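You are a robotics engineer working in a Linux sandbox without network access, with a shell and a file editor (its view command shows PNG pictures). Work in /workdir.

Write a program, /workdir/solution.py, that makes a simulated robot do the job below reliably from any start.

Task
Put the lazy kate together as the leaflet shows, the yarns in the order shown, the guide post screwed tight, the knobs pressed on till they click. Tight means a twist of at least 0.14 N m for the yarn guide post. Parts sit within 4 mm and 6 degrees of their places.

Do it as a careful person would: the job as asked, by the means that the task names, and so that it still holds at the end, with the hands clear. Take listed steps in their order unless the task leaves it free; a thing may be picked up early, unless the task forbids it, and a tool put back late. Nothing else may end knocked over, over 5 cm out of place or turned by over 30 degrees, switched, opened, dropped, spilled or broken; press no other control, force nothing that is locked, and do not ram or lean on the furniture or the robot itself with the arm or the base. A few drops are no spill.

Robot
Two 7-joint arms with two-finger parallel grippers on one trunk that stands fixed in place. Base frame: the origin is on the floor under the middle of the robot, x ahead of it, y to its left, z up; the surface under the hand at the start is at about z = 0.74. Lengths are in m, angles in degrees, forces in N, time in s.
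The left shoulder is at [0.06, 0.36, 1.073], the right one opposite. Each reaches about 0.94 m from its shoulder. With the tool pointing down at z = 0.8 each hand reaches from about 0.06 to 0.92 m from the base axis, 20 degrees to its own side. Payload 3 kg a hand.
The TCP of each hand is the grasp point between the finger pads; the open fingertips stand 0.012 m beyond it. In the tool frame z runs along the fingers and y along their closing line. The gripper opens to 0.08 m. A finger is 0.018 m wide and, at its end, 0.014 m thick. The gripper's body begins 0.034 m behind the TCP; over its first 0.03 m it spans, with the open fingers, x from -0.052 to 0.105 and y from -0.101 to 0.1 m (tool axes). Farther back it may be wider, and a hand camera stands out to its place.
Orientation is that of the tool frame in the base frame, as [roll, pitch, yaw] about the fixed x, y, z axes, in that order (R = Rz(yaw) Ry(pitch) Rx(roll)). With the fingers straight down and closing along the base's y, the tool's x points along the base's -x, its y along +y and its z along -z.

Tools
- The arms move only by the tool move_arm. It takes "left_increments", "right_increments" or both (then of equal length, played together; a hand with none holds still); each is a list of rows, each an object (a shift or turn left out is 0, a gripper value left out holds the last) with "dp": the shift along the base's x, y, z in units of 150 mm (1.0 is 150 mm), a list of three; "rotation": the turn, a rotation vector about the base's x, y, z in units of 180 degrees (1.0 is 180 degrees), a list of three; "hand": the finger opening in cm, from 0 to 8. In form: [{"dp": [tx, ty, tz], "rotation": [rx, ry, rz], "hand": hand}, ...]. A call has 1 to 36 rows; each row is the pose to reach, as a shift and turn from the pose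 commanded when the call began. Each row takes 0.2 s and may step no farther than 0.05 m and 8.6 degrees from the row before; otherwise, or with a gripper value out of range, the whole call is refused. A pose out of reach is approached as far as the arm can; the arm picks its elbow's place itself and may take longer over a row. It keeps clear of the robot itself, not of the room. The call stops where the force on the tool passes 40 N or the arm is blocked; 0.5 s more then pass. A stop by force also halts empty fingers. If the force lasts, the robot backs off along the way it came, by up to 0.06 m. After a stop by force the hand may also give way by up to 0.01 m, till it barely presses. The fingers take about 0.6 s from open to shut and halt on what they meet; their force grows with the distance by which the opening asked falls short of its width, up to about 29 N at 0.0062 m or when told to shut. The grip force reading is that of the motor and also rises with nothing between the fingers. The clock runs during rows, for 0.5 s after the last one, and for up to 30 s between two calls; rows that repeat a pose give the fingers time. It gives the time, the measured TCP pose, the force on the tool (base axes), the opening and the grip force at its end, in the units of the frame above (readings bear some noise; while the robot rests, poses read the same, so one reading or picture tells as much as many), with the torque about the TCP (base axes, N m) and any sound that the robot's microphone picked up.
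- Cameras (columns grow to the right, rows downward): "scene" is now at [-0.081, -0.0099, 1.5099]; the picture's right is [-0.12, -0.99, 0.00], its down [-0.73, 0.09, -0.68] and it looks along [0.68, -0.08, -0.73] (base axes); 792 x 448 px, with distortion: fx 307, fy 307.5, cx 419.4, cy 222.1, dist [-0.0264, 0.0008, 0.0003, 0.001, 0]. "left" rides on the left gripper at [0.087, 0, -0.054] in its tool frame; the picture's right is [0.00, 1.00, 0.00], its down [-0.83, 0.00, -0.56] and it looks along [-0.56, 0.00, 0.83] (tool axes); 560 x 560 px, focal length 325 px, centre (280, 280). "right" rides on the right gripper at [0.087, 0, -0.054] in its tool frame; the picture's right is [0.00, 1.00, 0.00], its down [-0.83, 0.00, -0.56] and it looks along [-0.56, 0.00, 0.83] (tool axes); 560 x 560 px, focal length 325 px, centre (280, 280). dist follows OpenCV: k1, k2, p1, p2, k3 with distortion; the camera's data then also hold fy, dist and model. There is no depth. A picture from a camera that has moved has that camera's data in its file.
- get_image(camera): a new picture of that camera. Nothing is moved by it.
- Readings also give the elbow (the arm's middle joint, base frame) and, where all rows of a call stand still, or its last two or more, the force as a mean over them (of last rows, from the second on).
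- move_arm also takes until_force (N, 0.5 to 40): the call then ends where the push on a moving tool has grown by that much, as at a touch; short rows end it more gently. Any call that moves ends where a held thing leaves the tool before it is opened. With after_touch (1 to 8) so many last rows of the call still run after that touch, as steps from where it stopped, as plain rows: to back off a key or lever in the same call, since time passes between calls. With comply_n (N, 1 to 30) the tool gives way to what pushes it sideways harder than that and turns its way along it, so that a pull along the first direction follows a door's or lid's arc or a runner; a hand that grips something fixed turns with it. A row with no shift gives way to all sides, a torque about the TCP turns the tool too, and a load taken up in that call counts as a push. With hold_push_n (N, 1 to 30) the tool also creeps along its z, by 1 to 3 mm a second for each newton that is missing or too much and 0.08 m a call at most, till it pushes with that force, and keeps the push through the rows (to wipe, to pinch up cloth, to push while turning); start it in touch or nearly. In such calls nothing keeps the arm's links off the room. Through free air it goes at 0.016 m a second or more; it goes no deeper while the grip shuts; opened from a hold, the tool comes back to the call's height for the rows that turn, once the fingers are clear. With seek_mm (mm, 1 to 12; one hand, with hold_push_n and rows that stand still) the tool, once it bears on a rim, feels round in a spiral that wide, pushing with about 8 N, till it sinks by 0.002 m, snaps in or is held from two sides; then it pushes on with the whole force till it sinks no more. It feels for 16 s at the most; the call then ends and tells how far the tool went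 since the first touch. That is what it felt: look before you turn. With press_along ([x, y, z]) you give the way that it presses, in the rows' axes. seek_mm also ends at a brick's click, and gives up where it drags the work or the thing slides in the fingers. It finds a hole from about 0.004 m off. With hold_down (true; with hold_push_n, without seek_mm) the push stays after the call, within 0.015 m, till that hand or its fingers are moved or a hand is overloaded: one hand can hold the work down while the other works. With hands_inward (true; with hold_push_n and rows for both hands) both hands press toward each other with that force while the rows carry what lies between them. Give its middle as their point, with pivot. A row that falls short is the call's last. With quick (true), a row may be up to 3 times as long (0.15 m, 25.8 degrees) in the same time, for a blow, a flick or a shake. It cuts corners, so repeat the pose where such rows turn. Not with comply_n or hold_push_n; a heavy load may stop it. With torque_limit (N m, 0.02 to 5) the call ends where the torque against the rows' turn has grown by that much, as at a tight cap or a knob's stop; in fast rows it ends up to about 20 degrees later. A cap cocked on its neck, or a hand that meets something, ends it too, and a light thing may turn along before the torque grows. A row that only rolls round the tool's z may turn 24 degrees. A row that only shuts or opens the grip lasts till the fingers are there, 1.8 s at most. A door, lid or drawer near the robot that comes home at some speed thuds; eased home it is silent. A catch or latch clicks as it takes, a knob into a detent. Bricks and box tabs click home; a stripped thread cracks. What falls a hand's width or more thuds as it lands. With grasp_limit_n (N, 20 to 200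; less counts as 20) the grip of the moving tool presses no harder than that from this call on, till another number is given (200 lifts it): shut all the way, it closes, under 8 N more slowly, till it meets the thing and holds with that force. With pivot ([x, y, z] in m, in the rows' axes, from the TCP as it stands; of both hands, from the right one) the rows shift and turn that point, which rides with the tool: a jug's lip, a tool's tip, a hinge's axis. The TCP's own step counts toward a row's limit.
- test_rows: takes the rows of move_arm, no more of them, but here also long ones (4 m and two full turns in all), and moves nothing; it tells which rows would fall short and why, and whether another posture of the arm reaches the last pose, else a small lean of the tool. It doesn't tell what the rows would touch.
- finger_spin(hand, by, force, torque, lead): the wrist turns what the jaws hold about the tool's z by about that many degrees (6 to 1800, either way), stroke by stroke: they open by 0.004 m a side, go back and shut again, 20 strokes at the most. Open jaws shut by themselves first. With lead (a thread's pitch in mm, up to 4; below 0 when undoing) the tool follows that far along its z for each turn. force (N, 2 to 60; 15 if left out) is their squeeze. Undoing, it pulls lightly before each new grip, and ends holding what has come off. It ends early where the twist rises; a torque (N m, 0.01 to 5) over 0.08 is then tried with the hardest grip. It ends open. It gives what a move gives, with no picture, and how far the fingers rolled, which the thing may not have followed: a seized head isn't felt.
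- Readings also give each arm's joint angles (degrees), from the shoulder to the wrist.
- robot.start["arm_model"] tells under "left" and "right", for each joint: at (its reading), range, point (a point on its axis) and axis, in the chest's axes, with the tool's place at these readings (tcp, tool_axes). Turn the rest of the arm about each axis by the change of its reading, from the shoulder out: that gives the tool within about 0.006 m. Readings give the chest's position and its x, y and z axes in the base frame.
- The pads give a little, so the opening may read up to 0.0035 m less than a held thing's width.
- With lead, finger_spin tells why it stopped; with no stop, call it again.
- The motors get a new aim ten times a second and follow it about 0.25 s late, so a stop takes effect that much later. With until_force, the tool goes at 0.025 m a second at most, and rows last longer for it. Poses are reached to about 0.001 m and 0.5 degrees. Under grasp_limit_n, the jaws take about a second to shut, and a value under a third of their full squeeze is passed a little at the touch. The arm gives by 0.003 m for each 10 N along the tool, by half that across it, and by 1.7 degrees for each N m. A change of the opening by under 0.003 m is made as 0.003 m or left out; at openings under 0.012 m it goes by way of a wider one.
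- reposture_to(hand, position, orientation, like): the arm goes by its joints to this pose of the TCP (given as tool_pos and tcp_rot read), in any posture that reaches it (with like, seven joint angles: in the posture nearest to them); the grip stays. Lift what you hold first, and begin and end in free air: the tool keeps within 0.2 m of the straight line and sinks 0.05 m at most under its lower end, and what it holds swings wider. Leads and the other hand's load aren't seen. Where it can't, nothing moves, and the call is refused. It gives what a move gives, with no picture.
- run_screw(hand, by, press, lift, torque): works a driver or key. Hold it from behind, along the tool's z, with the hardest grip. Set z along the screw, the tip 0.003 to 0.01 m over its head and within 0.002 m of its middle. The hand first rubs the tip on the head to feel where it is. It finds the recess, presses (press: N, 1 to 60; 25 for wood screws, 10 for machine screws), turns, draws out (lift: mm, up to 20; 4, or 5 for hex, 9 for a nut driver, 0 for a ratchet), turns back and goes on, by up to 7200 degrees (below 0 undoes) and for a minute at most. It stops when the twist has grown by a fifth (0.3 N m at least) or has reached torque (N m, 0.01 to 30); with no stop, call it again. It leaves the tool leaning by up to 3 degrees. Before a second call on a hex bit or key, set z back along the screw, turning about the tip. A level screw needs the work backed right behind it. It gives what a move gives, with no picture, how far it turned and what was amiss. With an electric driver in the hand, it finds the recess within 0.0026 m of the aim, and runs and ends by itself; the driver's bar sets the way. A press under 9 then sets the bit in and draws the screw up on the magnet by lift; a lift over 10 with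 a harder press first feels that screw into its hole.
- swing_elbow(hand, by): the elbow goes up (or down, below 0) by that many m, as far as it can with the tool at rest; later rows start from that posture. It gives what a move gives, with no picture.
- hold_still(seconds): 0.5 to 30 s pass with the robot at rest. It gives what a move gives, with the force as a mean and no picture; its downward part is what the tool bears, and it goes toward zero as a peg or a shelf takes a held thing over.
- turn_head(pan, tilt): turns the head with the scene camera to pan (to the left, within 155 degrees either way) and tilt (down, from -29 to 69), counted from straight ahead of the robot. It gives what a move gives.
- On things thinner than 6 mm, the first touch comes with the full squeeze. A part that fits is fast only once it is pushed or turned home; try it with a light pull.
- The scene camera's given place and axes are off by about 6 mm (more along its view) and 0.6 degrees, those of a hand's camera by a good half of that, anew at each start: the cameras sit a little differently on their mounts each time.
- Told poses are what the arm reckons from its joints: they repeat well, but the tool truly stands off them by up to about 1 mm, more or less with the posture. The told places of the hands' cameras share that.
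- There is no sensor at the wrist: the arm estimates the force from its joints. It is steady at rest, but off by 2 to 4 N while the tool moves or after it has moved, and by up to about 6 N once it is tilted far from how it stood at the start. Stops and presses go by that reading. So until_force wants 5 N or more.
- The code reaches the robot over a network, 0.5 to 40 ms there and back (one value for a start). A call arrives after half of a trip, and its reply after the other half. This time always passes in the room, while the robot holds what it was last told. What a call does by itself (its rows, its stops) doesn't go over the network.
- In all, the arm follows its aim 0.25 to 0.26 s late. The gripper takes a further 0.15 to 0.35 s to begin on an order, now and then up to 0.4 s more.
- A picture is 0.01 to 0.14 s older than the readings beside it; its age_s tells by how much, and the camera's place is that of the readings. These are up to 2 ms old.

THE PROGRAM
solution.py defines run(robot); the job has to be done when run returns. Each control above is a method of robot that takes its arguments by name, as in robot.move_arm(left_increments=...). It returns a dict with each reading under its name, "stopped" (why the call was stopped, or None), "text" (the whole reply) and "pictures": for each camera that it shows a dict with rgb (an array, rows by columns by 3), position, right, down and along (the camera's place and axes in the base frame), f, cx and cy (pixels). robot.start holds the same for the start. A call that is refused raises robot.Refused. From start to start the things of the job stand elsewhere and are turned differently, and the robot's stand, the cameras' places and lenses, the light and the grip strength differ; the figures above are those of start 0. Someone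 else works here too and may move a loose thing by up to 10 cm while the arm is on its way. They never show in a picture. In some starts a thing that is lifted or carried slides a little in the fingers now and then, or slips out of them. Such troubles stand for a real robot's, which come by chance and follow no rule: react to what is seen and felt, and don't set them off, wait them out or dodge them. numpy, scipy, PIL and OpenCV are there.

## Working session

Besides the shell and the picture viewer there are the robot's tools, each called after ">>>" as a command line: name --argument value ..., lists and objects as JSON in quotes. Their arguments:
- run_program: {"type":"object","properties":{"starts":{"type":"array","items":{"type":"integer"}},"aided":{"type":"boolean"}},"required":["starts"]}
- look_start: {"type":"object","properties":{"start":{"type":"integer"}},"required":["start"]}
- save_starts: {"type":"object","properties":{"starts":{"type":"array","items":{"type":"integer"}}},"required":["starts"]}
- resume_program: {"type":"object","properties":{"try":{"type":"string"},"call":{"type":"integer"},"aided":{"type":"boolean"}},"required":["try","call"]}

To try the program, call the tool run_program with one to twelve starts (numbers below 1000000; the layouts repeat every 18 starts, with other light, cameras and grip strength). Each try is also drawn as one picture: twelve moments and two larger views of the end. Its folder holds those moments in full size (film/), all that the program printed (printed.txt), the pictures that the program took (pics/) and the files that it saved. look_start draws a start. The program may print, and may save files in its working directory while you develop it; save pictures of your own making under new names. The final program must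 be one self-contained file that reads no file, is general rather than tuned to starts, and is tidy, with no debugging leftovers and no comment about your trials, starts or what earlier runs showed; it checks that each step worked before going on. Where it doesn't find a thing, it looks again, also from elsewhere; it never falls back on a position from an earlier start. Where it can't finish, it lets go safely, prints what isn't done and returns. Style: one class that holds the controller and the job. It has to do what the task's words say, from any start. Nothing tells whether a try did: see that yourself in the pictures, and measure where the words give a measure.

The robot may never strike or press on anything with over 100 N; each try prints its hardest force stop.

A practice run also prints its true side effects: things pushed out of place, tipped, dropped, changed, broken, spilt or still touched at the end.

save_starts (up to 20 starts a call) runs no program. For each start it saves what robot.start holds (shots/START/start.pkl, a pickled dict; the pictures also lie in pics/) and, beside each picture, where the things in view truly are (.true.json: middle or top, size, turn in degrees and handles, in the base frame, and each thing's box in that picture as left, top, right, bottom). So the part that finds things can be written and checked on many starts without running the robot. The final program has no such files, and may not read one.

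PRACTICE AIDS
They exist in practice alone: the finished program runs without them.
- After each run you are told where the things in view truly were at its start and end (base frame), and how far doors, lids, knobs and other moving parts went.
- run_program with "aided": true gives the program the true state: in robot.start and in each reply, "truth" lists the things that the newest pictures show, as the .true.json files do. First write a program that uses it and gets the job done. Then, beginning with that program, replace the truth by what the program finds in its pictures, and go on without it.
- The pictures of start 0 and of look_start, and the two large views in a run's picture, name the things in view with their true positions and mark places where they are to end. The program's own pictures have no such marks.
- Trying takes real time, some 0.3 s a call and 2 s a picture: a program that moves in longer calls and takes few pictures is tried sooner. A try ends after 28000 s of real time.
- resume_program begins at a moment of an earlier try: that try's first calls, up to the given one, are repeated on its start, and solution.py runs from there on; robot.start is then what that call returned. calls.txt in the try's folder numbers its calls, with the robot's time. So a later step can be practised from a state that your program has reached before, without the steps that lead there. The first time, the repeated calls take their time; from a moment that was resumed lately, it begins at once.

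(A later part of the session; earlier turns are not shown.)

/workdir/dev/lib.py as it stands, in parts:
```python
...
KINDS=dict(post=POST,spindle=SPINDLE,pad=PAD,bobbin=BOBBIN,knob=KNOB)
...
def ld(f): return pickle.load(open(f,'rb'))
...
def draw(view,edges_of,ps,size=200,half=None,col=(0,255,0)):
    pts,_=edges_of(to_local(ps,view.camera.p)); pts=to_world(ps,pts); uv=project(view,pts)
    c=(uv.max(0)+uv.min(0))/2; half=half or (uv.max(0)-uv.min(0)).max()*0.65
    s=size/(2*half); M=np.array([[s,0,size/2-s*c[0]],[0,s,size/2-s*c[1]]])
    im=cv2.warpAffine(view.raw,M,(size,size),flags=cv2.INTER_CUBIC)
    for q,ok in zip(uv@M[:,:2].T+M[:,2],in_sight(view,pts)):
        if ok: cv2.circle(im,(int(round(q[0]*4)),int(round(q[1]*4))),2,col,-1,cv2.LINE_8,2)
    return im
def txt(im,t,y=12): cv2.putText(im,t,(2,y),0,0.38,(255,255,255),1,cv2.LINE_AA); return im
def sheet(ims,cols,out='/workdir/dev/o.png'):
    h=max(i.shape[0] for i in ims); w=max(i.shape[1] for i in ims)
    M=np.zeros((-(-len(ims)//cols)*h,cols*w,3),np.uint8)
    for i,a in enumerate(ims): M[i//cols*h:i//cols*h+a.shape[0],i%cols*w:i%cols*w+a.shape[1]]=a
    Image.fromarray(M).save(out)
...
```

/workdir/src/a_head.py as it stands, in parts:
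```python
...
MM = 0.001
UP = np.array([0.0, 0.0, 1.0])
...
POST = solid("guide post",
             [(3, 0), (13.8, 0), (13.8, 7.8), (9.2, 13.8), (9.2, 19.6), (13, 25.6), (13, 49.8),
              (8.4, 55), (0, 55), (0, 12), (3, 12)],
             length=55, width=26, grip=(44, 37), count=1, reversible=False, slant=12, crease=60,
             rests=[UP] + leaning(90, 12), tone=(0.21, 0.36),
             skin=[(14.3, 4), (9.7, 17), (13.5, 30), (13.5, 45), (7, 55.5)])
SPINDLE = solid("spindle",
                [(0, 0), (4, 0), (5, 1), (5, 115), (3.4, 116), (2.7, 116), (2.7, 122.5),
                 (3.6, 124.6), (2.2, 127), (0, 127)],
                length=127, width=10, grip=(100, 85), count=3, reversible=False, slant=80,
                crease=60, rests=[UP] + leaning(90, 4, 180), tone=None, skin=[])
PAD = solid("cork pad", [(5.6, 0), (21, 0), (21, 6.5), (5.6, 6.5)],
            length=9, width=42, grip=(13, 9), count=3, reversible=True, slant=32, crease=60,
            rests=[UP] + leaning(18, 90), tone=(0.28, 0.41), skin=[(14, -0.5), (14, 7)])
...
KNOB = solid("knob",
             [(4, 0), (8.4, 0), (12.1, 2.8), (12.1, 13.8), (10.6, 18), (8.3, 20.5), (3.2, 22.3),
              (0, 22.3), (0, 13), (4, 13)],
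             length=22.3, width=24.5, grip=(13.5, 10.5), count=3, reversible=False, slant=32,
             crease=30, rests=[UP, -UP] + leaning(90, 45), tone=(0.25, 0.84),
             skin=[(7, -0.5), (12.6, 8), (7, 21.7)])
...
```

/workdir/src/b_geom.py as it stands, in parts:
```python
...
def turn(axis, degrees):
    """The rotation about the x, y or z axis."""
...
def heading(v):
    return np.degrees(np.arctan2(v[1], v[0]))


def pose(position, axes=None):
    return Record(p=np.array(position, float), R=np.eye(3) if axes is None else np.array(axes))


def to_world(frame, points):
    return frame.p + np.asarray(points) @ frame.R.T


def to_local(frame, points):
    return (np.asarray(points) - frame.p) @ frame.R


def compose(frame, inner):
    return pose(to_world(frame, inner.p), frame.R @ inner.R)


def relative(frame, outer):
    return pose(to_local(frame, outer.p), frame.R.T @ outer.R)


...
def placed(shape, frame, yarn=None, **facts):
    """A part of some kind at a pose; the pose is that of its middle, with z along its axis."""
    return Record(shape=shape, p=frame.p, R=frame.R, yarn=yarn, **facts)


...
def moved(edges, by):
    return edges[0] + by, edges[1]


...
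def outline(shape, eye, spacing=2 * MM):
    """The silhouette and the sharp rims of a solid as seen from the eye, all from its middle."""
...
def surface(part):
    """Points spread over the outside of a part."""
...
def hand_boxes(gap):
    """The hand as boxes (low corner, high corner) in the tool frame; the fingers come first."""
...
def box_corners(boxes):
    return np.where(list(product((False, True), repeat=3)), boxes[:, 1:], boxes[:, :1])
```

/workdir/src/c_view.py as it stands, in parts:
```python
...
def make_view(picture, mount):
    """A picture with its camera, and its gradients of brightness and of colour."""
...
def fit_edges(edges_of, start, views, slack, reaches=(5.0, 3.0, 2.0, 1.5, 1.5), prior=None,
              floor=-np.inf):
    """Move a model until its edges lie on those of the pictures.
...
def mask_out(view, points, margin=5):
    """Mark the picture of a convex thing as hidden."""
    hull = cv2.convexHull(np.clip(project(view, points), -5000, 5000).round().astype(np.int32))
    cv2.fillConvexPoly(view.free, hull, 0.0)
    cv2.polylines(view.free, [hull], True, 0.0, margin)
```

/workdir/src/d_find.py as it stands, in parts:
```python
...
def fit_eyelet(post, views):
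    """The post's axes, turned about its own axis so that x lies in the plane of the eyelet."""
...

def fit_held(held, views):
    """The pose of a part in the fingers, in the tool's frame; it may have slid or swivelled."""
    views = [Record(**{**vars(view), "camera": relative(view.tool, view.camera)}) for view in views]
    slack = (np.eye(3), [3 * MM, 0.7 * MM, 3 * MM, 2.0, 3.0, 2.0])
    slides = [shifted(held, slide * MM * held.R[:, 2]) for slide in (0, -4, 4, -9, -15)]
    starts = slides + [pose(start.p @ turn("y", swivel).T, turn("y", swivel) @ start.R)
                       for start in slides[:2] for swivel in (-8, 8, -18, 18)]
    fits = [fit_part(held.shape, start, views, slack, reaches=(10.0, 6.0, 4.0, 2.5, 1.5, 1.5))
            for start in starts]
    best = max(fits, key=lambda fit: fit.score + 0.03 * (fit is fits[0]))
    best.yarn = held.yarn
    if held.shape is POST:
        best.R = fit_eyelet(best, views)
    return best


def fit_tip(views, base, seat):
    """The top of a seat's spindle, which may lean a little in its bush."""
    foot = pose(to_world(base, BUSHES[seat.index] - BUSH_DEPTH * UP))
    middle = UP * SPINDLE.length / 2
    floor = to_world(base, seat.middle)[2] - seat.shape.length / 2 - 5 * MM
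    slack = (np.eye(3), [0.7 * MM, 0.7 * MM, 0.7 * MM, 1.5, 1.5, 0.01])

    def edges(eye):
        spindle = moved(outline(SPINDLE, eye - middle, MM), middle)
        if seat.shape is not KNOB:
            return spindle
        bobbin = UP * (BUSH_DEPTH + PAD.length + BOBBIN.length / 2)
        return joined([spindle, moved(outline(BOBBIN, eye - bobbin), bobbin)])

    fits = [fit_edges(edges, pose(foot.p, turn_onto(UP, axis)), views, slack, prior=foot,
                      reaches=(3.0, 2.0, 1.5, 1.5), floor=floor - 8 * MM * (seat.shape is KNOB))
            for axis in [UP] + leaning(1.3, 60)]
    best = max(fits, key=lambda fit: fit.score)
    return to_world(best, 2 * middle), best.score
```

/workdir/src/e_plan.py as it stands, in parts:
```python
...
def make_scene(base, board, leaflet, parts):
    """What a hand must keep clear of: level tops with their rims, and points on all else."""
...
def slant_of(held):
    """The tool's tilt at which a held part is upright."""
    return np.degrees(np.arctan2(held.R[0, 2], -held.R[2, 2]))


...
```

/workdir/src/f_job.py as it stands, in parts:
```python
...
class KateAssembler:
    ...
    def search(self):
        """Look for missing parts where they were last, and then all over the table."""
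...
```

```bash
cd /workdir && sed -n 300,560p src/f_job.py; cat dev/debug.py
```

```text
    def choose(self, seat):
        """The part for a seat: of those that fit, the one that stands straightest and nearest."""
        self.search()
        goal = to_world(self.base, seat.middle)
        parts = [part for part in self.loose if part.shape is seat.shape
                 and (seat.shape is not BOBBIN or part.yarn in (seat.index, None))]
        if not parts:
            raise RuntimeError(f"no {seat.name} is found")
        return min(parts, key=lambda part: np.linalg.norm(part.p - goal) - 0.3 * part.R[2, 2]
                   - (part.yarn == seat.index))

    def fetch(self, seat):
        """Pick up the part for a seat, or else a part that is in its way."""
        self.blocked = None
        part = self.choose(seat)
        part = self.inspect(self.nearer_hand(part.p), part)
        if seat.shape is BOBBIN and part.yarn != seat.index:
            return
        if hand := self.best_hand(part, seat):
            return self.pick_up(hand, part, seat)
        self.blocked = part.p
        for other in self.neighbours(part):
            other = self.inspect(self.nearer_hand(other.p), other)
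            if hand := self.best_hand(other, seat):
                return self.pick_up(hand, other, seat)
        raise RuntimeError(f"the {seat.name} can't be got at")

    def neighbours(self, part):
        """The loose parts near a part, first those without which it could be gripped."""
        def in_the_way(other):
            scene = without(self.scene(), other)
            return any(any(grasp_plans(scene, hand, part, (0, 20, 62, 90))) for hand in self.hands)

        near = [other for other in self.loose if other is not part and other.shape is not SPINDLE
                and np.linalg.norm(other.p - part.p) < 0.17]
        return sorted(near, key=lambda other: np.linalg.norm(other.p - part.p) - in_the_way(other))

    def pick_up(self, hand, part, seat):
        shape = part.shape
        plan = self.set_out(hand, self.plans_for(hand, part, seat), opening_for(shape))
        slack = (np.eye(3), [3 * MM, 3 * MM, 0.4 * MM, 0.5, 0.5, 0.5])
        seen = fit_part(shape, part, [self.look(hand)], slack, reaches=(8.0, 5.0, 3.0, 2.0, 1.5),
                        floor=floor_for(shape, part, self.scene()))
        shift = (seen.p - part.p) * [1, 1, 0]
        if seen.score < 0.22 or np.linalg.norm(shift) > 3.5 * MM:
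            raise RuntimeError(f"the {shape.name} isn't where it was")
        over, grasp = (shifted(tool, shift) for tool in plan.poses)
        self.lower(hand, [shifted(over, -2 * MM * UP), grasp], GENTLE_STEP, 9.0)
        if np.linalg.norm(hand.tool.p - grasp.p) < 2.5 * MM:
            self.grip(hand, 0.0)
            if abs(hand.gap - shape.width + MM) < 4 * MM:
                self.forget(part)
                hand.held, self.fastened = plan.held, False
                self.go(hand, [shifted(grasp, (BUSH_DEPTH + 20 * MM) * UP)], GENTLE_STEP)
                if shape is POST:
                    self.measure_held(hand, [self.look(hand)])
                return
            self.grip(hand, opening_for(shape))
        self.go(hand, [over], GENTLE_STEP)
        raise RuntimeError(f"the fingers didn't get round the {shape.name}")

    def measure_held(self, hand, views):
        """Find how the part lies in the fingers, and mark it as hiding what is behind it."""
        held = fit_held(hand.held, views)
        if held.score > 0.15:
            hand.held = held
        for view in views:
            mask_out(view, to_world(view.tool, surface(hand.held)))

    # ------------------------------------------------------------------------ placing parts
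    def let_go(self, hand, top):
        """Open the fingers, and lift them clear of some height."""
        shape, hand.held = hand.held.shape, None
        self.grip(hand, opening_for(shape))
        self.go(hand, [clear_above(hand.tool, top)], 2 * GENTLE_STEP)

    def set_down(self, hand, plans):
        plan = self.set_out(hand, plans(self.scene(), hand, hand.held))
        self.measure_held(hand, [self.look(hand)])
        touching = holding(hand.held, plan.spot, plan.yaw, plan.lean)
        self.lower(hand, [shifted(touching, 15 * MM * UP), shifted(touching, -MM * UP)],
                   FEELING_STEP, 6.0)
        if hand.tool.p[2] > touching.p[2] + 6 * MM:
            self.go(hand, [plan.poses[0]], GENTLE_STEP)
            raise RuntimeError(f"something is under the {hand.held.shape.name}")
        self.loose.append(plan.after)
        self.let_go(hand, surface(plan.after)[:, 2].max())

    def deliver(self, hand, seat):
        """Put the held part into its seat if it lies right for that, and else set it down."""
        if self.blocked is None and any(insert_plans(self.scene(), hand, hand.held, seat)):
            self.insert(hand, seat)
        else:
            self.set_down(hand, self.set_down_plans(seat))

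    def aim(self, hand, seat):
        """Measure the held part and its seat; give the plan, the seat's mouth and its axis."""
        plan = self.set_out(hand, insert_plans(self.scene(), hand, hand.held, seat))
        views = [self.look(hand)]
        self.go(hand, [plan.poses[1]], CARRY_STEP)
        views.append(self.look(hand))
        self.measure_held(hand, views)
        self.follow_base(hand, views)
        mouth = axis = to_world(self.base, seat.mouth)
        if seat.shape is SPINDLE:
            mouth = axis = fit_bush(views, mouth).p
        elif seat.shape is not POST:
            mouth, score = fit_tip(views, self.base, seat)
        return plan, mouth, axis

    def insert(self, hand, seat):
        plan, mouth, axis = self.aim(hand, seat)
        if abs(slant_of(hand.held)) > seat.shape.slant + 3:
            return
        at_mouth, on_axis = (holding(hand.held, point, plan.yaw) for point in (mouth, axis))
        way = [shifted(at_mouth, -min(plan.depth + 2 * MM, 12 * MM) * UP)]
        if plan.depth > 12 * MM:
            way += [shifted(on_axis, -depth * UP) for depth in (min(plan.depth, 30 * MM), plan.depth)]
        self.go(hand, [shifted(at_mouth, 18 * MM * UP), shifted(at_mouth, 6 * MM * UP)], 2 * GENTLE_STEP)
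        self.lower(hand, [shifted(at_mouth, 4 * MM * UP)] + way, FEELING_STEP, 7.0)
        if at_mouth.p[2] - hand.tool.p[2] < seat.entry:
            self.play(hand, [{}] * 3, hold_push_n=8, seek_mm=3, press_along=[0, 0, -1])
        if at_mouth.p[2] - hand.tool.p[2] < seat.entry:
            self.go(hand, [shifted(at_mouth, 20 * MM * UP)], GENTLE_STEP)
            raise RuntimeError(f"the {seat.name} didn't go in")
        if seat.shape is KNOB:
            self.press(hand, 22.0)
        self.filled.append(seat)
        self.let_go(hand, max(mouth[2], to_world(self.base, seat.middle)[2] + seat.shape.length / 2)
                    + (25 * MM if seat.shape is POST else 0.0))

    def press(self, hand, most):
        """Push down, a little harder each time, until a knob clicks; then ease off."""
        pushes = 0
        while not self.fastened and hand.force[2] < most and pushes < 8:
            self.play(hand, [{"dp": [0.0, 0.0, -1.5 * MM / 0.15]}] * 2)
            pushes += 1
        self.play(hand, [{"dp": [0.0, 0.0, max(hand.force[2], 0.0) * 0.3 * MM / 0.15]}])

    def from_above(self, hand, point, gap):
        """Take the hand, pointing straight down, to just above a point; give the pose there."""
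        tools = [pose(point, attitude(easy_yaw(hand, point) + yaw, 0)) for yaw in (0, 30, -30, 60, -60)]
        plans = (Record(poses=[shifted(tool, 45 * MM * UP), tool]) for tool in tools)
        return self.set_out(hand, plans, gap).poses[1]

    def tighten(self, hand, post):
        """Screw the post down till it takes a twist well above what is asked."""
        grasp = self.from_above(hand, post.p + UP * (POST.grip[0] - POST.length / 2), opening_for(POST))
        self.lower(hand, [grasp], GENTLE_STEP, 9.0)
        for _ in range(4):
            reply = self.call("finger_spin", hand=hand.name, by=1200, lead=1, torque=0.25, force=20)
            if "torque asked for" in str(reply["stopped"]):
                self.fastened = True
                break
        self.grip(hand, opening_for(POST))
        self.go(hand, [shifted(hand.tool, 55 * MM * UP)], 2 * GENTLE_STEP)

    def press_home(self, hand, knob):
        """Press a knob on with the shut fingertips."""
        touching = self.from_above(hand, knob.p + UP * (KNOB.length / 2 + FINGERTIP), 0.0)
        self.lower(hand, [shifted(touching, 8 * MM * UP), shifted(touching, -3 * MM * UP)],
                   FEELING_STEP, 7.0)
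        self.press(hand, 32.0)
        self.go(hand, [shifted(touching, 30 * MM * UP)], 2 * GENTLE_STEP)

    def examine(self, hand, seat):
        """The part in a seat as the pictures show it, or None."""
        middle, views = to_world(self.base, seat.middle), []
        for _ in range(2):
            views.append(self.close_look(hand, middle, max(seat.shape.radius, 15 * MM), views))
        self.follow_base(hand, views)
        home = compose(self.base, pose(seat.middle))
        slack = (np.eye(3), [2 * MM, 2 * MM, 3 * MM, 2.0, 2.0, 0.01])
        fits = [fit_part(seat.shape, shifted(home, rise * MM * UP), views, slack, floor=self.base.p[2])
                for rise in (0, 3, 6)]
        part = max(fits, key=lambda fit: fit.score)
        if seat.shape is BOBBIN:
            part.yarn = yarn_of(part, views, self.yarns)
        return part if part.score > 0.22 and part.colour > 0.3 else None

    def secure(self, seat):
        """Look at the part in a seat; make it fast if it isn't, and else note it as done."""
        hand = self.nearer_hand(to_world(self.base, seat.middle))
        part = self.examine(hand, seat)
        if part is None:
            self.filled = [other for other in self.filled if other is not seat]
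            self.lost_near.append(to_world(self.base, seat.middle))
            raise RuntimeError(f"the {seat.name} isn't in its place")
        off = to_local(self.base, part.p) - seat.middle
        if seat.shape is POST and not (self.fastened and off[2] < 2 * MM):
            self.tighten(hand, pose([*to_world(self.base, STUD)[:2], part.p[2]]))
        elif seat.shape is KNOB and not (self.fastened and off[2] < 2 * MM):
            self.press_home(hand, part)
        elif off[2] > 2.5 * MM:
            raise RuntimeError(f"the {seat.name} doesn't sit right down")
        else:
            self.done.append(seat)

    # ------------------------------------------------------------------------ the steps
    def persist(self, action, finished):
        """Repeat an action until something is finished, and carry on after setbacks."""
        setbacks = 0
        for _ in range(30):
            if finished():
                return
            try:
                action()
            except (RuntimeError, self.robot.Refused) as trouble:
                print(f"Setback: {trouble}")
                setbacks += 1
                if setbacks > 7:
                    break
        raise RuntimeError("too many setbacks")

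    def get_ready(self):
        """Find the base, set up both cameras, and read the leaflet."""
        right, left = self.hands
        if not self.base:
            self.find_base(right)
        elif not right.mount.any():
            self.calibrate(right)
        elif not self.board:
            self.balance_white(right, self.find_board(right))
        elif not self.leaflet:
            self.read_leaflet(right)
            self.sweep_table(right, FIRST_LOOKS)
        else:
            self.calibrate(left)
            self.sweep_table(left, FIRST_LOOKS)

    def advance(self, seat):
        """Do the next thing that a seat needs."""
        if hand := self.holder():
            self.deliver(hand, seat)
        elif any(other is seat for other in self.filled):
            self.secure(seat)
        else:
            self.fetch(seat)

    def assemble(self):
        try:
            self.persist(self.get_ready, lambda: self.hands[1].mount.any())
            for seat in SEATS:
                self.persist(lambda: self.advance(seat), lambda: any(s is seat for s in self.done))
                print(f"The {seat.name} is in its place.")
        except RuntimeError as trouble:
            print(f"Giving up: {trouble}")
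        for hand in self.hands:
            self.park(hand)
        left_over = [seat.name for seat in SEATS[len(self.done):]]
        print("Not done: " + ", ".join(left_over) if left_over else "The lazy kate is assembled.")


def run(robot):
    KateAssembler(robot).assemble()


# ======== dev only
import pickle, time, traceback
def _r(v,n=1): return np.round(np.asarray(v,float),n).tolist()
TN={'guide post':'guide post','spindle':'spindle','cork pad':'cork','bobbin':'bobbin','knob':'knob'}
def install(A,save=True):
    A.n=0; A.truth=[]; A.clock=0; A.t0=time.time()
    def log(*a): print(f'[{A.clock:.0f}|{A.n}]',*a)
    A.log=log
    def err(shape,p,R=None):
        c=[t for t in A.truth if TN[shape.name] in t['name']]
        if not c: return ''
        t=min(c,key=lambda t:np.linalg.norm(np.array(t['centre'])-p)); q=p+(R[:,2]*0.010 if shape is POST and R is not None else 0)
        return f"err{_r((q-t['centre'])*1000)} T{t['tilt']}"
    def ds(p): return f"{p.shape.name} {_r(p.p,4)} ax{_r(p.R[:,2],2)} s{getattr(p,'score',0):.2f}/{getattr(p,'colour',0):.2f} y{p.yarn} {err(p.shape,p.p,p.R)}"
    def wrap(name,after=None,before=None):
        f=getattr(A,name)
        def g(*a,**k):
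            if before: before(*a,**k)
            r=f(*a,**k)
            if after: after(r,*a,**k)
            return r
        setattr(A,name,g)
    def wrapg(name,after):
        f=globals()[name]; f=getattr(f,'orig',f)
        def g(*a,**k):
            r=f(*a,**k); after(r,*a,**k); return r
        g.orig=f; globals()[name]=g
    def rd(reply):
        A.clock=reply.get('clock',A.clock)
        if reply.get('truth') and reply.get('pictures'):
            t=reply['truth']; A.truth=t.get('things',t) if isinstance(t,dict) else t
        if reply.get('pictures'): A.pic=reply['pictures']
        ex=[l[:170] for l in reply['text'].split('\n') if l.startswith(('heard','stopped')) or 'seek' in l or 'rolled' in l or 'sank' in l]
        if ex or reply.get('stopped'):
            h=[h for h in A.hands if not h.parked][0]
            log('   !',[e[:110] for e in ex] or str(reply.get('stopped'))[:150],_r(h.tool.p,4),'F',_r(h.force),'gap',h.gap)
    wrap('take_readings',lambda r,reply:rd(reply))
    def sv(v,hand):
        A.n+=1; v.n=A.n
        if save:
            pic=dict(A.pic[hand.name]); pic['rgb']=cv2.imencode('.jpg',np.ascontiguousarray(pic['rgb']),[1,97,cv2.IMWRITE_JPEG_SAMPLING_FACTOR,cv2.IMWRITE_JPEG_SAMPLING_FACTOR_444])[1]
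            pk=lambda p:p and dict(shape=p.shape.name,p=p.p,R=p.R,yarn=p.yarn)
            pr=lambda p:p and (p.p,p.R)
            pickle.dump(dict(pic=pic,mount=hand.mount,white=hand.white,tool=pr(hand.tool),gap=hand.gap,hand=hand.name,held=pk(hand.held),truth=A.truth,base=pr(A.base),board=pr(A.board),leaflet=pr(A.leaflet),parts=[pk(p) for p in A.scene().parts] if A.base else [],yarns=A.yarns),open(f'v{A.n:03d}.pk','wb'))
    wrap('look',sv)
    wrap('find_base',lambda r,h:log('base',_r(A.base.p,4),f'{heading(A.base.R[:,0]):.1f} s{A.base.score:.2f}'))
    wrapg('calibrate',lambda r,v,*a:log('cal',len(v),_r(r[0]*1000),_r(r[1].p,4),f'rms {r[2]:.2f}'))
    wrap('find_board',lambda r,h:log('board',_r(A.board.p,4),_r(heading(A.board.R[:,0]))))
    wrap('read_leaflet',lambda r,h:log('leaflet',_r(A.leaflet.p,3),_r(A.yarns,2)))
    wrapg('spot_parts',lambda r,*a:[log('  spot',ds(p)) for p in r])
    wrapg('refit_part',lambda r,p,v,*a:log('  refit',len(v),ds(r[0]),f'lead {r[1]:.2f}'))
    wrap('inspect',lambda r,h,p:r.shape is BOBBIN and log('  yarn',r.yarn))
    def fh(r,held,views):
        w=compose(views[-1].tool,r); d=turn_between(held,r)
        log('  held',f's{r.score:.2f}',_r(r.p*1000),'d',_r((r.p-held.p)*1000),f'slant {slant_of(r):.1f} (was {slant_of(held):.1f}) roll {np.degrees(r.R[1,2]):.1f}',err(r.shape,w.p,w.R))
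    wrapg('fit_held',fh)
    wrapg('fit_tip',lambda r,v,b,s:log('  tip',_r((r[0]-to_world(b,s.mouth))*1000),f's{r[1]:.2f}'))
    def ff(r,v,e,s,g):
        if g<0.002: log('  base',_r((r.p-s.p)*1000),f'{heading(r.R[:,0]):.2f} s{r.score:.2f} n{r.count}')
    wrapg('fit_flat',ff)
    def lw(r,h,w,step,f): log('  lower: left',_r((h.tool.p-w[-1].p)*1000),'F',_r(h.force),'att',_r(angles_of(h,h.tool),0),h.name)
    wrap('lower',lw)
    wrap('reachable',lambda r,h,w:r or log('  unreachable',h.name,[(_r(x.p,3),_r(angles_of(h,x),0)) for x in w[-2:]]))
    wrap('pick_up',lambda r,h,p,s:log('PICKED',p.shape.name,h.name,'gap',h.gap))
    wrap('set_down',lambda r,h,p:log('SET DOWN',ds(A.loose[-1])))
    wrap('press',lambda r,h,m:log('  pressed',A.fastened,_r(h.tool.p,4),_r(h.force)))
    wrap('examine',lambda r,h,s:log('  exam',r and (ds(r),_r((to_local(A.base,r.p)-s.middle)*1000))))
    wrap('tighten',lambda r,h,p:log('  tightened',A.fastened))
    wrapg('fit_eyelet',lambda r,p,v:None)
def run(robot):
    A=KateAssembler(robot); install(A)
    try: A.assemble()
    except Exception: traceback.print_exc(file=__import__('sys').stdout)
    print('clock',A.clock,'pics',A.n,'real',round(time.time()-A.t0)); print('\n'*3)
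```

View /workdir/runs/012_start12/film.png

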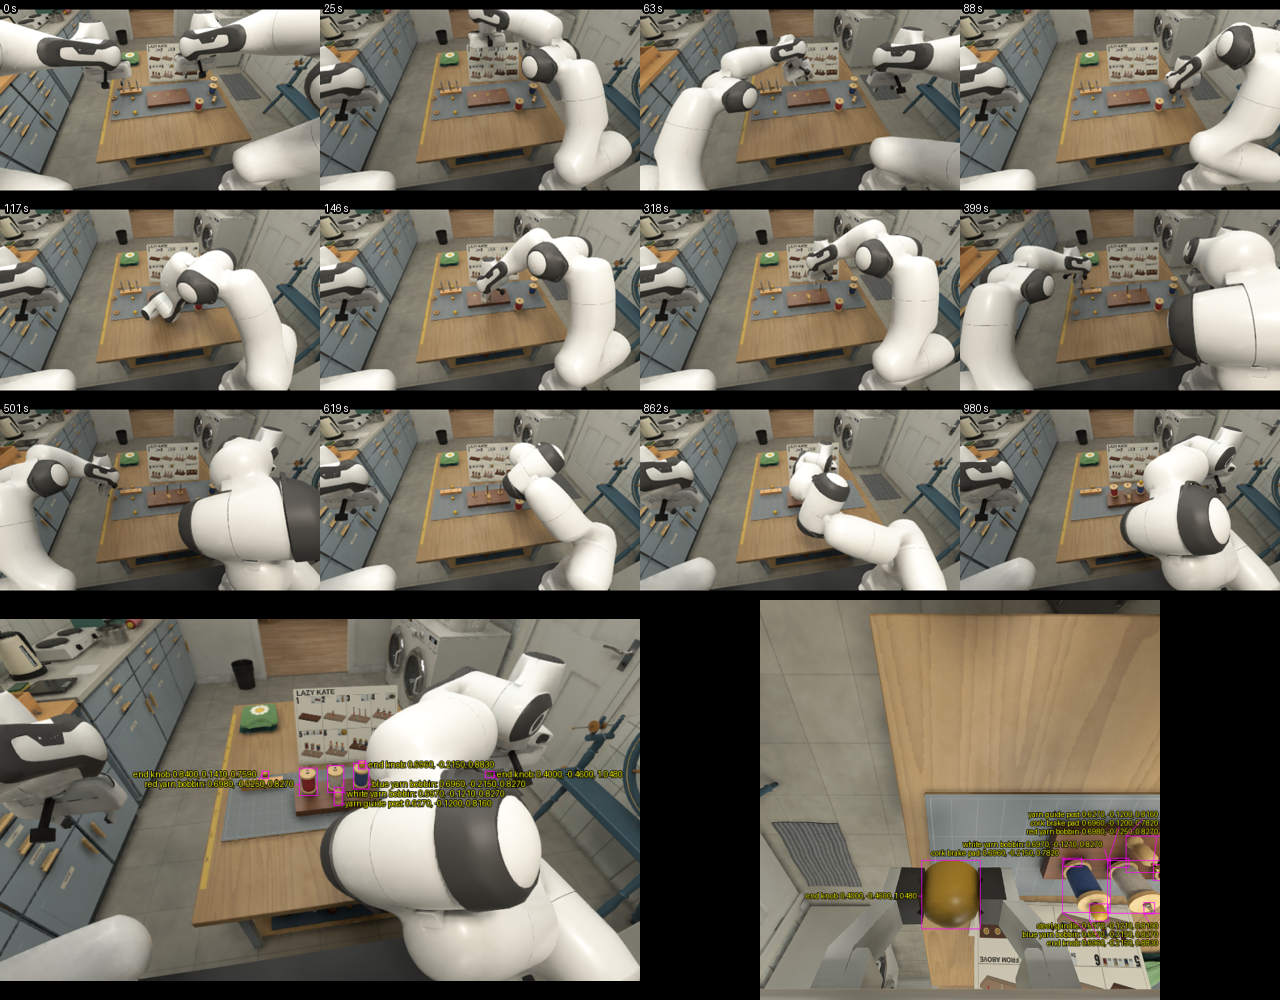

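```bash
cd /workdir && head -30 runs/012_start12/calls.txt | cut -c1-260; cat dev/lib.py; cat dev/t_plan.py; python3 - <<'E'
import re,collections
c=collections.Counter()
for l in open('/workdir/runs/012_start12/calls.txt'):
    m=re.search(r'(move_arm|get_image|test_rows|finger_spin|reposture_to|hold_still)',l)
    if m: c[m.group(1)]+=1
print(c)
E
ls runs/012_start12/film runs/012_start12/pics | head -40; du -sh runs
```

```text
1 0.0 s test_rows
2 2.4 s move_arm
3 2.4 s test_rows
4 4.1 s move_arm
5 4.1 s get_image
6 6.9 s test_rows
7 8.8 s move_arm
8 8.8 s get_image
9 9.0 s test_rows
10 12.2 s move_arm
11 12.2 s get_image
12 12.3 s test_rows
13 13.9 s move_arm
14 13.9 s get_image
15 14.1 s test_rows
16 16.8 s move_arm
17 16.8 s get_image
18 17.0 s test_rows
19 19.7 s move_arm
20 19.7 s get_image
21 19.9 s test_rows
22 21.4 s move_arm
23 21.4 s get_image
24 21.6 s test_rows
25 25.4 s move_arm
26 25.4 s get_image
27 26.5 s test_rows
28 28.4 s move_arm
29 28.4 s get_image
30 29.4 s test_rows
import pickle,glob,sys,os,json
src=''.join(open(f).read() for f in sorted(glob.glob('/workdir/src/*.py')))
exec(compile(src,'solution','exec'))
from PIL import Image
KINDS=dict(post=POST,spindle=SPINDLE,pad=PAD,bobbin=BOBBIN,knob=KNOB)
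ST=[0,1,2,3,5,6,9,11,12,13,14,16]
def D(s): return f'/workdir/runs/010_start{s}/'
def ld(f): return pickle.load(open(f,'rb'))
def mounts(s): return ld(D(s)+'mount.pk')
def vw(f,mount):
    d=ld(f); v=make_view(d['pic'],mount); v.raw=d['pic']['rgb']; v.last=d['last']; return v
def draw(view,edges_of,ps,size=200,half=None,col=(0,255,0)):
    pts,_=edges_of(to_local(ps,view.camera.p)); pts=to_world(ps,pts); uv=project(view,pts)
    c=(uv.max(0)+uv.min(0))/2; half=half or (uv.max(0)-uv.min(0)).max()*0.65
    s=size/(2*half); M=np.array([[s,0,size/2-s*c[0]],[0,s,size/2-s*c[1]]])
    im=cv2.warpAffine(view.raw,M,(size,size),flags=cv2.INTER_CUBIC)
    for q,ok in zip(uv@M[:,:2].T+M[:,2],in_sight(view,pts)):
        if ok: cv2.circle(im,(int(round(q[0]*4)),int(round(q[1]*4))),2,col,-1,cv2.LINE_8,2)
    return im
def txt(im,t,y=12): cv2.putText(im,t,(2,y),0,0.38,(255,255,255),1,cv2.LINE_AA); return im
def sheet(ims,cols,out='/workdir/dev/o.png'):
    h=max(i.shape[0] for i in ims); w=max(i.shape[1] for i in ims)
    M=np.zeros((-(-len(ims)//cols)*h,cols*w,3),np.uint8)
    for i,a in enumerate(ims): M[i//cols*h:i//cols*h+a.shape[0],i%cols*w:i%cols*w+a.shape[1]]=a
    Image.fromarray(M).save(out)
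def vwm(f,M):
    d=ld(f); h=d.get('hand') or ('left' if '_left' in f else 'right'); v=vw(f,M[h]); l=v.last
    v.tool=pose(l[h+'_tool_pos'],Rotation.from_euler('xyz',l[h+'_tcp_rot'],degrees=True).as_matrix())
    for c in box_corners(hand_boxes(l[h+'_finger_gap'])[:5]): mask_out(v,to_world(v.tool,c))
    return v
NAME={'steel':'spindle','cork':'pad','end':'knob','yarn':'post','red':'bobbin','blue':'bobbin','white':'bobbin'}
def truth_pose(t,b):
    c=np.array(t['centre']); k=NAME[t['name'].split()[0]]; tl=np.radians(t['tilt'])
    if k=='post': a=t['yaw']-90
    elif t['tilt']==90: a=t.get('ax',0)
    else:
        d=c[:2]-b[:2]-[0.02,0]; a=(0 if d[0]>0 else 180) if abs(d[0])-0.155>abs(d[1])-0.4 else (90 if d[1]>0 else -90)
    ax=np.array([np.sin(tl)*np.cos(np.radians(a)),np.sin(tl)*np.sin(np.radians(a)),np.cos(tl)])
    return k,pose(c-(ax*0.010 if k=="post" else 0),turn_onto(UP,ax))
def near_sets(s):
    al=ld(D(s)+'all.pkl'); b=np.array([t for t in al if 'base' in t['name']][0]['centre']); M=mounts(s)
    for h,sg in(('right',-1),('left',1)):
        parts=[t for t in al if not any(w in t['name'] for w in('base','board','leaflet')) and (t['centre'][1]-b[1]>0.03)==(sg>0)]
        for i,t in enumerate(parts):
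            f=D(s)+f"near_{h}_{t['name'].split()[0]}_{i}_"
            if os.path.exists(f+'a.pkl'): yield (t,)+truth_pose(t,b)+([f+'a.pkl',f+'b.pkl'],M)
def scene(s):
    al=ld(D(s)+'all.pkl'); b=np.array([t for t in al if 'base' in t['name']][0]['centre'])
    base=pose([b[0],b[1],.7775]); board=pose([b[0]+.02,b[1],.748])
    slabs=[(board,BOARD_HALF),(base,BASE_HALF),(pose(to_world(board,RACK_SLOTS[1])),RACK_HALF)]
    parts=[truth_pose(t,b)+(t,) for t in al if not any(w in t['name'] for w in('base','board','leaflet'))]
    M=mounts(s); W={}
    for h in ('left','right'):
        v=vwm(D(s)+f'sur_{h}_1.pkl',M); g=level_grid(board.p,BOARD_HALF,.748,.005).reshape(-1,3); g=g[in_sight(v,g)&(floor_under(slabs,g)<.75)]
        W[h]=np.median(tone_at(v,g),0)
    def V(n):
        v=vwm(n if '/' in n else D(s)+n+'.pkl',M); v.white=W['left' if '_left' in n else 'right']; return v
    return Record(base=base,board=board,slabs=slabs,parts=parts,V=V,al=al,b=b)
exec(open('/workdir/dev/lib.py').read())
import time
def mkhand(n):
    side=1 if n=='left' else -1
    return Record(name=n,side=side,shoulder=np.array([.06,.36*side,1.073]),tool=pose([.5,.2*side,.95],attitude(0,0)),held=None)
H=[mkhand('left'),mkhand('right')]
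A=lambda h,t: angles_of(h,t).round().astype(int)
for s in map(int,sys.argv[1:]):
    S=scene(s); t=[t for t in S.al if 'leaf' in t['name']][0]
    leaf=pose(np.array(t['centre'])-[.022,0,0],turn('z',t['yaw']+90)@turn('y',-60))
    loose=[placed(KINDS[k],ps,yarn=None) for k,ps,t in S.parts]; seated=[]
    if s==9:
        ks=[p for p in loose if p.shape is KNOB and p.R[2,2]<.5]
        for p,a in zip(ks,(92,-179)): p.R=turn('z',a)@turn('y',90)
    holes=np.vstack([to_world(S.base,np.vstack([BUSHES,STUD])),to_world(S.board,RACK_SLOTS)])
    print('== start',s,S.b)
    for st in SEATS:
      for it in range(4):
        sc=make_scene(S.base,S.board,leaf,loose+seated)
        part=[p for p in loose if p.shape is st.shape][-1]; t0=time.time()
        o=[(pl.cost,h,pl) for h in H for pl in islice(direct_plans(sc,h,part,st),1)]
        loose=[p for p in loose if p is not part]
        if o:
            c,h,pl=min(o,key=lambda x:x[0]); ip=next(insert_plans(without(sc,part),h,pl.held,st))
            if it or c>7: print(f"{st.name:16s}{(part.p-S.b)[:2].round(2)} T{angle_between(part.R[:,2],UP):.0f} {time.time()-t0:.1f}s c{c:.1f} {h.name[0]} sl{pl.slant} {A(h,pl.poses[1])} z{pl.poses[1].p[2]:.3f} -> {A(h,ip.poses[2])} d{ip.depth*1000:.0f}")
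            seated.append(placed(st.shape,pose(to_world(S.base,st.middle)))); break
        o=[(pl.cost,h,pl) for h in H for pl in islice(indirect_plans(sc,H,h,part,st),1)]
        if not o: print(st.name,'NO PLAN',(part.p-S.b)[:2].round(2),f'{time.time()-t0:.1f}s'); break
        c,h,pl=min(o,key=lambda x:x[0]); rp=next(staging_plans(without(sc,part),H,h,pl.held,st))
        print(f"{st.name:16s}{(part.p-S.b)[:2].round(2)} T{angle_between(part.R[:,2],UP):.0f} {time.time()-t0:.1f}s c{c:.1f} {h.name[0]} sl{pl.slant} {A(h,pl.poses[1])} z{pl.poses[1].p[2]:.3f} REST {A(h,rp.poses[1])} at {(rp.spot-S.base.p).round(3)} lean {rp.lean}")
        loose.append(rp.after)
Counter({'move_arm': 305, 'test_rows': 144, 'get_image': 141, 'finger_spin': 2})
runs/012_start12/film:
00_0s.png
01_25s.png
02_63s.png
03_88s.png
04_117s.png
05_146s.png
06_318s.png
07_399s.png
08_501s.png
09_619s.png
10_862s.png
11_980s.png

runs/012_start12/pics:
000_left.json
000_left.png
000_right.json
000_right.png
000_scene.json
000_scene.png
005_right.json
005_right.png
009_right.json
009_right.png
013_right.json
013_right.png
016_right.json
016_right.png
019_right.json
019_right.png
023_right.json
023_right.png
026_right.json
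026_right.png
030_right.json
030_right.png
033_right.json
033_right.png
037_right.json
1.1G	runs
```

```bash
cd /workdir && cat >> dev/lib.py <<'E'
def pk(f):
    d=ld(f); pic=dict(d['pic']); pic['rgb']=cv2.imdecode(pic['rgb'],1); v=make_view(pic,d['mount']); v.raw=pic['rgb']
    v.tool=pose(*d['tool']); v.d=d
    if d['white'] is not None: v.white=d['white']
    for c in box_corners(hand_boxes(d['gap'])[:5]): mask_out(v,to_world(v.tool,c))
    return v
SH={s.name:s for s in KINDS.values()}
def unpk(p): return p and placed(SH[p['shape']],pose(p['p'],p['R']),p['yarn'])
def pkscene(d):
    P=lambda x:x and pose(*x)
    return make_scene(P(d['base']),P(d['board']),P(d['leaflet']),[unpk(p) for p in d['parts']])
E
cat > dev/t1.py <<'E'
exec(open('/workdir/dev/lib.py').read())
for n in range(20,37):
    d=ld(f'runs/012_start12/v{n:03d}.pk')
    print(n,[ (t['centre'],t['yaw'],t['tilt']) for t in d['truth'] if 'post' in t['name']], d['held'] and round(heading((d['tool'][1]@d['held']['R'])[:,0])))
print(d['truth'][0])
ims=[]
for n in (27,28,29,30,31,32,33,34):
    v=pk(f'runs/012_start12/v{n:03d}.pk'); ims.append(cv2.resize(v.raw,(320,320),interpolation=cv2.INTER_AREA))
sheet(ims,4)
E
python3 dev/t1.py
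```

```text
20 [([0.599, -0.444, 0.761], -126.0, 91)] None
21 [([0.599, -0.444, 0.761], -126.0, 91)] None
22 [([0.599, -0.444, 0.761], -126.0, 91)] None
23 [([0.599, -0.443, 0.804], -126.0, 91)] 53
24 [([0.623, -0.152, 0.841], 45.0, 1)] -135
25 [([0.625, -0.154, 0.815], 45.0, 0)] None
26 [([0.625, -0.154, 0.815], 45.0, 0)] None
27 [([0.625, -0.154, 0.815], 45.0, 0)] None
28 [([0.624, -0.153, 0.857], 43.0, 0)] 0
29 [([0.597, -0.103, 0.85], 89.0, 0)] 90
30 [([0.656, -0.136, 0.849], 89.0, 0)] 90
31 [([0.627, -0.12, 0.82], 89.0, 0)] None
32 [([0.627, -0.12, 0.82], 89.0, 0)] None
33 [([0.627, -0.12, 0.816], 75.0, 0)] None
34 [([0.627, -0.12, 0.816], 75.0, 0)] None
35 [([0.627, -0.12, 0.816], 75.0, 0)] None
36 [([0.627, -0.12, 0.816], 75.0, 0)] None
{'name': 'steel spindle', 'centre': [0.785, 0.095, 0.814], 'size': [0.01, 0.01, 0.127], 'yaw': -90.0, 'tilt': 0, 'foot_top_z': [0.751, 0.878]}
```

View /workdir/dev/o.png

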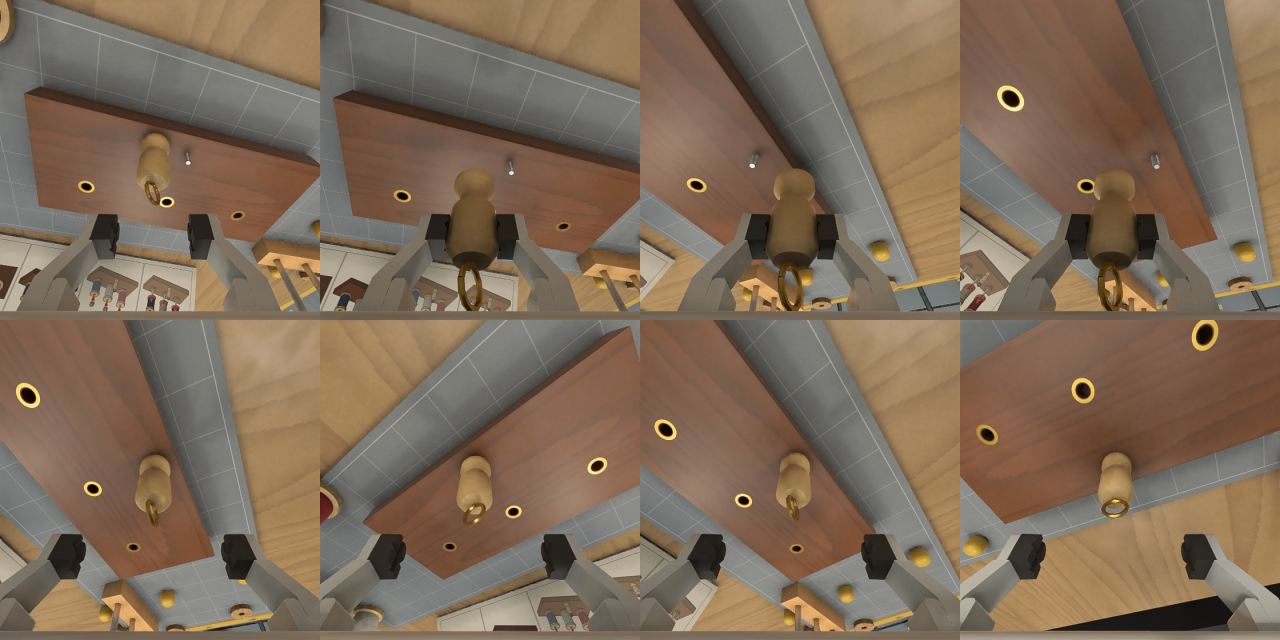

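```bash
cd /workdir && python3 - <<'E'
import re
def sub(f,a,b,n=1):
    s=open(f).read(); assert s.count(a)>=1,(f,a[:60]); open(f,'w').write(s.replace(a,b) if n==0 else s.replace(a,b,n))
# --- views with parts hidden
sub('src/c_view.py','''    cv2.polylines(view.free, [hull], True, 0.0, margin)
''','''    cv2.polylines(view.free, [hull], True, 0.0, margin)


def hiding(view, parts):
    """A copy of a view in which these parts are marked as hidden."""
    view = Record(**{**vars(view), "free": view.free.copy()})
    for part in parts:
        mask_out(view, surface(part), 3)
    return view
''')
s=open('src/d_find.py').read()
a=s.index('def fit_held'); b=s.index('def fit_tip')
s=s[:a]+'''def fit_held(held, views):
    """The pose of a part in the fingers, in the tool's frame.

    A hand's camera can't judge well how far off the part is. So it is taken to lie as it did,
    unless the pictures show clearly that it has slid or swivelled.
    """
    views = [Record(**{**vars(view), "camera": relative(view.tool, view.camera)}) for view in views]
    shape, pinch = held.shape, to_local(held, held.p * [0, 1, 0])
    axes = turn("y", -slant_of(held))

    def edges(eye):
        return moved(outline(shape, eye + pinch), -pinch)

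    def fit(slide, swivel, give):
        start = pose(to_world(held, pinch + slide * MM * UP), turn("y", swivel) @ held.R)
        slack = (axes, [0.25 * MM * give, 0.8 * MM, 0.6 * MM * give, 1.5, 0.4 * give, 1.5])
        return fit_edges(edges, start, views, slack, (3.0 + give, 4.0, 2.5, 1.5, 1.5))

    as_before = fit(0, 0, 1)
    changed = max((fit(slide, swivel, 5) for slide, swivel in
                   product((3, 0, -3, -7, -12, -18), (0, -8, 8, -18, 18))), key=lambda f: f.score)
    best = changed if changed.score > as_before.score + 0.12 else as_before
    part = placed(shape, compose(best, pose(-pinch)), held.yarn, score=best.score)
    part.rival = (as_before.score, changed.score, compose(changed, pose(-pinch)))
    if shape is POST:
        part.R = fit_eyelet(part, views)
    return part


'''+s[b:]
open('src/d_find.py','w').write(s)
E
cat > dev/t2.py <<'E'
exec(open('/workdir/dev/lib.py').read())
import time
R='runs/012_start12/'
first=None; ims=[]
for a in [23,24,28,29,38,45,52,59,66,73,82,89,98,107,109,111,113,115,126,128,130]:
    vs=[pk(R+f'v{a:03d}.pk')]+([pk(R+f'v{a+1:03d}.pk')] if a>28 else [])
    held=unpk(vs[0].d['held'])
    if a in(109,111,113,115,128,130): held=first
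    first=held; t0=time.time(); r=fit_held(held,vs); c=r.rival[2]
    print(a,held.shape.name,f'{time.time()-t0:.1f}s s{r.rival[0]:.2f}/{r.rival[1]:.2f}',((r.p-held.p)*1000).round(1),f'{slant_of(r)-slant_of(held):.1f}','| rival',((c.p-held.p)*1000).round(1),f'{slant_of(c)-slant_of(held):.1f}')
    if held.shape in (KNOB,PAD,SPINDLE): ims.append(txt(draw(vs[0],lambda e:outline(held.shape,e),compose(vs[0].tool,r),250),str(a)))
sheet(ims,5)
E
python3 dev/t2.py
```

```text
23 guide post 0.3s s0.26/0.56 [-1.2  0.1 -0.9] 2.8 | rival [-1.2  0.1 -0.9] 2.8
24 guide post 0.3s s0.39/0.60 [-1.1 -0.1 -0.8] 0.0 | rival [-1.1 -0.1 -0.8] 0.0
28 guide post 0.3s s0.55/0.62 [0.4 0.9 0.3] -0.4 | rival [ 0.9  0.9 -0.1] -0.2
29 guide post 0.7s s0.53/0.53 [-0.1  0.1 -0.6] 0.1 | rival [-0.   0.1 -0.7] 0.3
38 spindle 0.7s s0.65/0.70 [-0.2  0.8  0.1] 0.2 | rival [-1.6  0.7  1.4] -3.4
45 spindle 0.7s s0.57/0.61 [-0.8 -0.2 -0. ] 0.9 | rival [-2.9 -0.3  1.3] -1.0
52 spindle 0.7s s0.65/0.65 [-0.3 -0.9  0.1] 0.4 | rival [-0.5 -0.9  0.2] 0.4
59 cork pad 0.4s s0.39/0.55 [0.2 1.1 0.2] 2.2 | rival [0.2 1.1 0.2] 2.2
66 cork pad 0.4s s0.34/0.55 [ 0.9 -0.3 -0.2] 1.9 | rival [ 0.9 -0.3 -0.2] 1.9
73 cork pad 0.4s s0.30/0.39 [-0.2 -0.3 -0.4] 0.1 | rival [ 1.6 -0.  -3.4] -16.2
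82 bobbin 0.9s s0.51/0.52 [ 0.5  0.4 -0.6] 0.3 | rival [ 0.7  0.5 -0.8] 0.3
89 bobbin 0.9s s0.40/0.41 [ 0.2  0.7 -0.9] 0.1 | rival [ 0.3  0.8 -1.1] 0.2
98 bobbin 0.9s s0.51/0.51 [-0.4  1.1 -0.7] 0.4 | rival [-0.5  1.1 -0.7] 0.4
107 knob 0.5s s0.53/0.58 [-0.   1.  -0.2] 0.1 | rival [ 0.2  1.  -0.4] 0.9
109 knob 0.5s s0.47/0.63 [0.2 0.8 0.3] 10.1 | rival [0.2 0.8 0.3] 10.1
111 knob 0.5s s0.57/0.60 [-0.   1.  -0.1] 0.0 | rival [-0.5  1.   0.3] 9.5
113 knob 0.5s s0.55/0.59 [0.1 0.9 0.1] 0.1 | rival [-0.4  1.   0.5] 9.6
115 knob 0.5s s0.52/0.56 [0.1 0.7 0. ] 0.0 | rival [-0.4  0.7  0.5] 9.4
126 knob 0.4s s0.57/0.64 [ 0.1  0.9 -0.1] 0.0 | rival [ 0.7  1.  -0.6] 0.2
128 knob 0.4s s0.59/0.63 [ 0.   1.  -0.2] 0.0 | rival [ 0.5  1.1 -0.6] -0.0
130 knob 0.4s s0.62/0.67 [ 0.1  1.  -0.1] 0.0 | rival [ 0.7  1.  -0.6] 0.0
```

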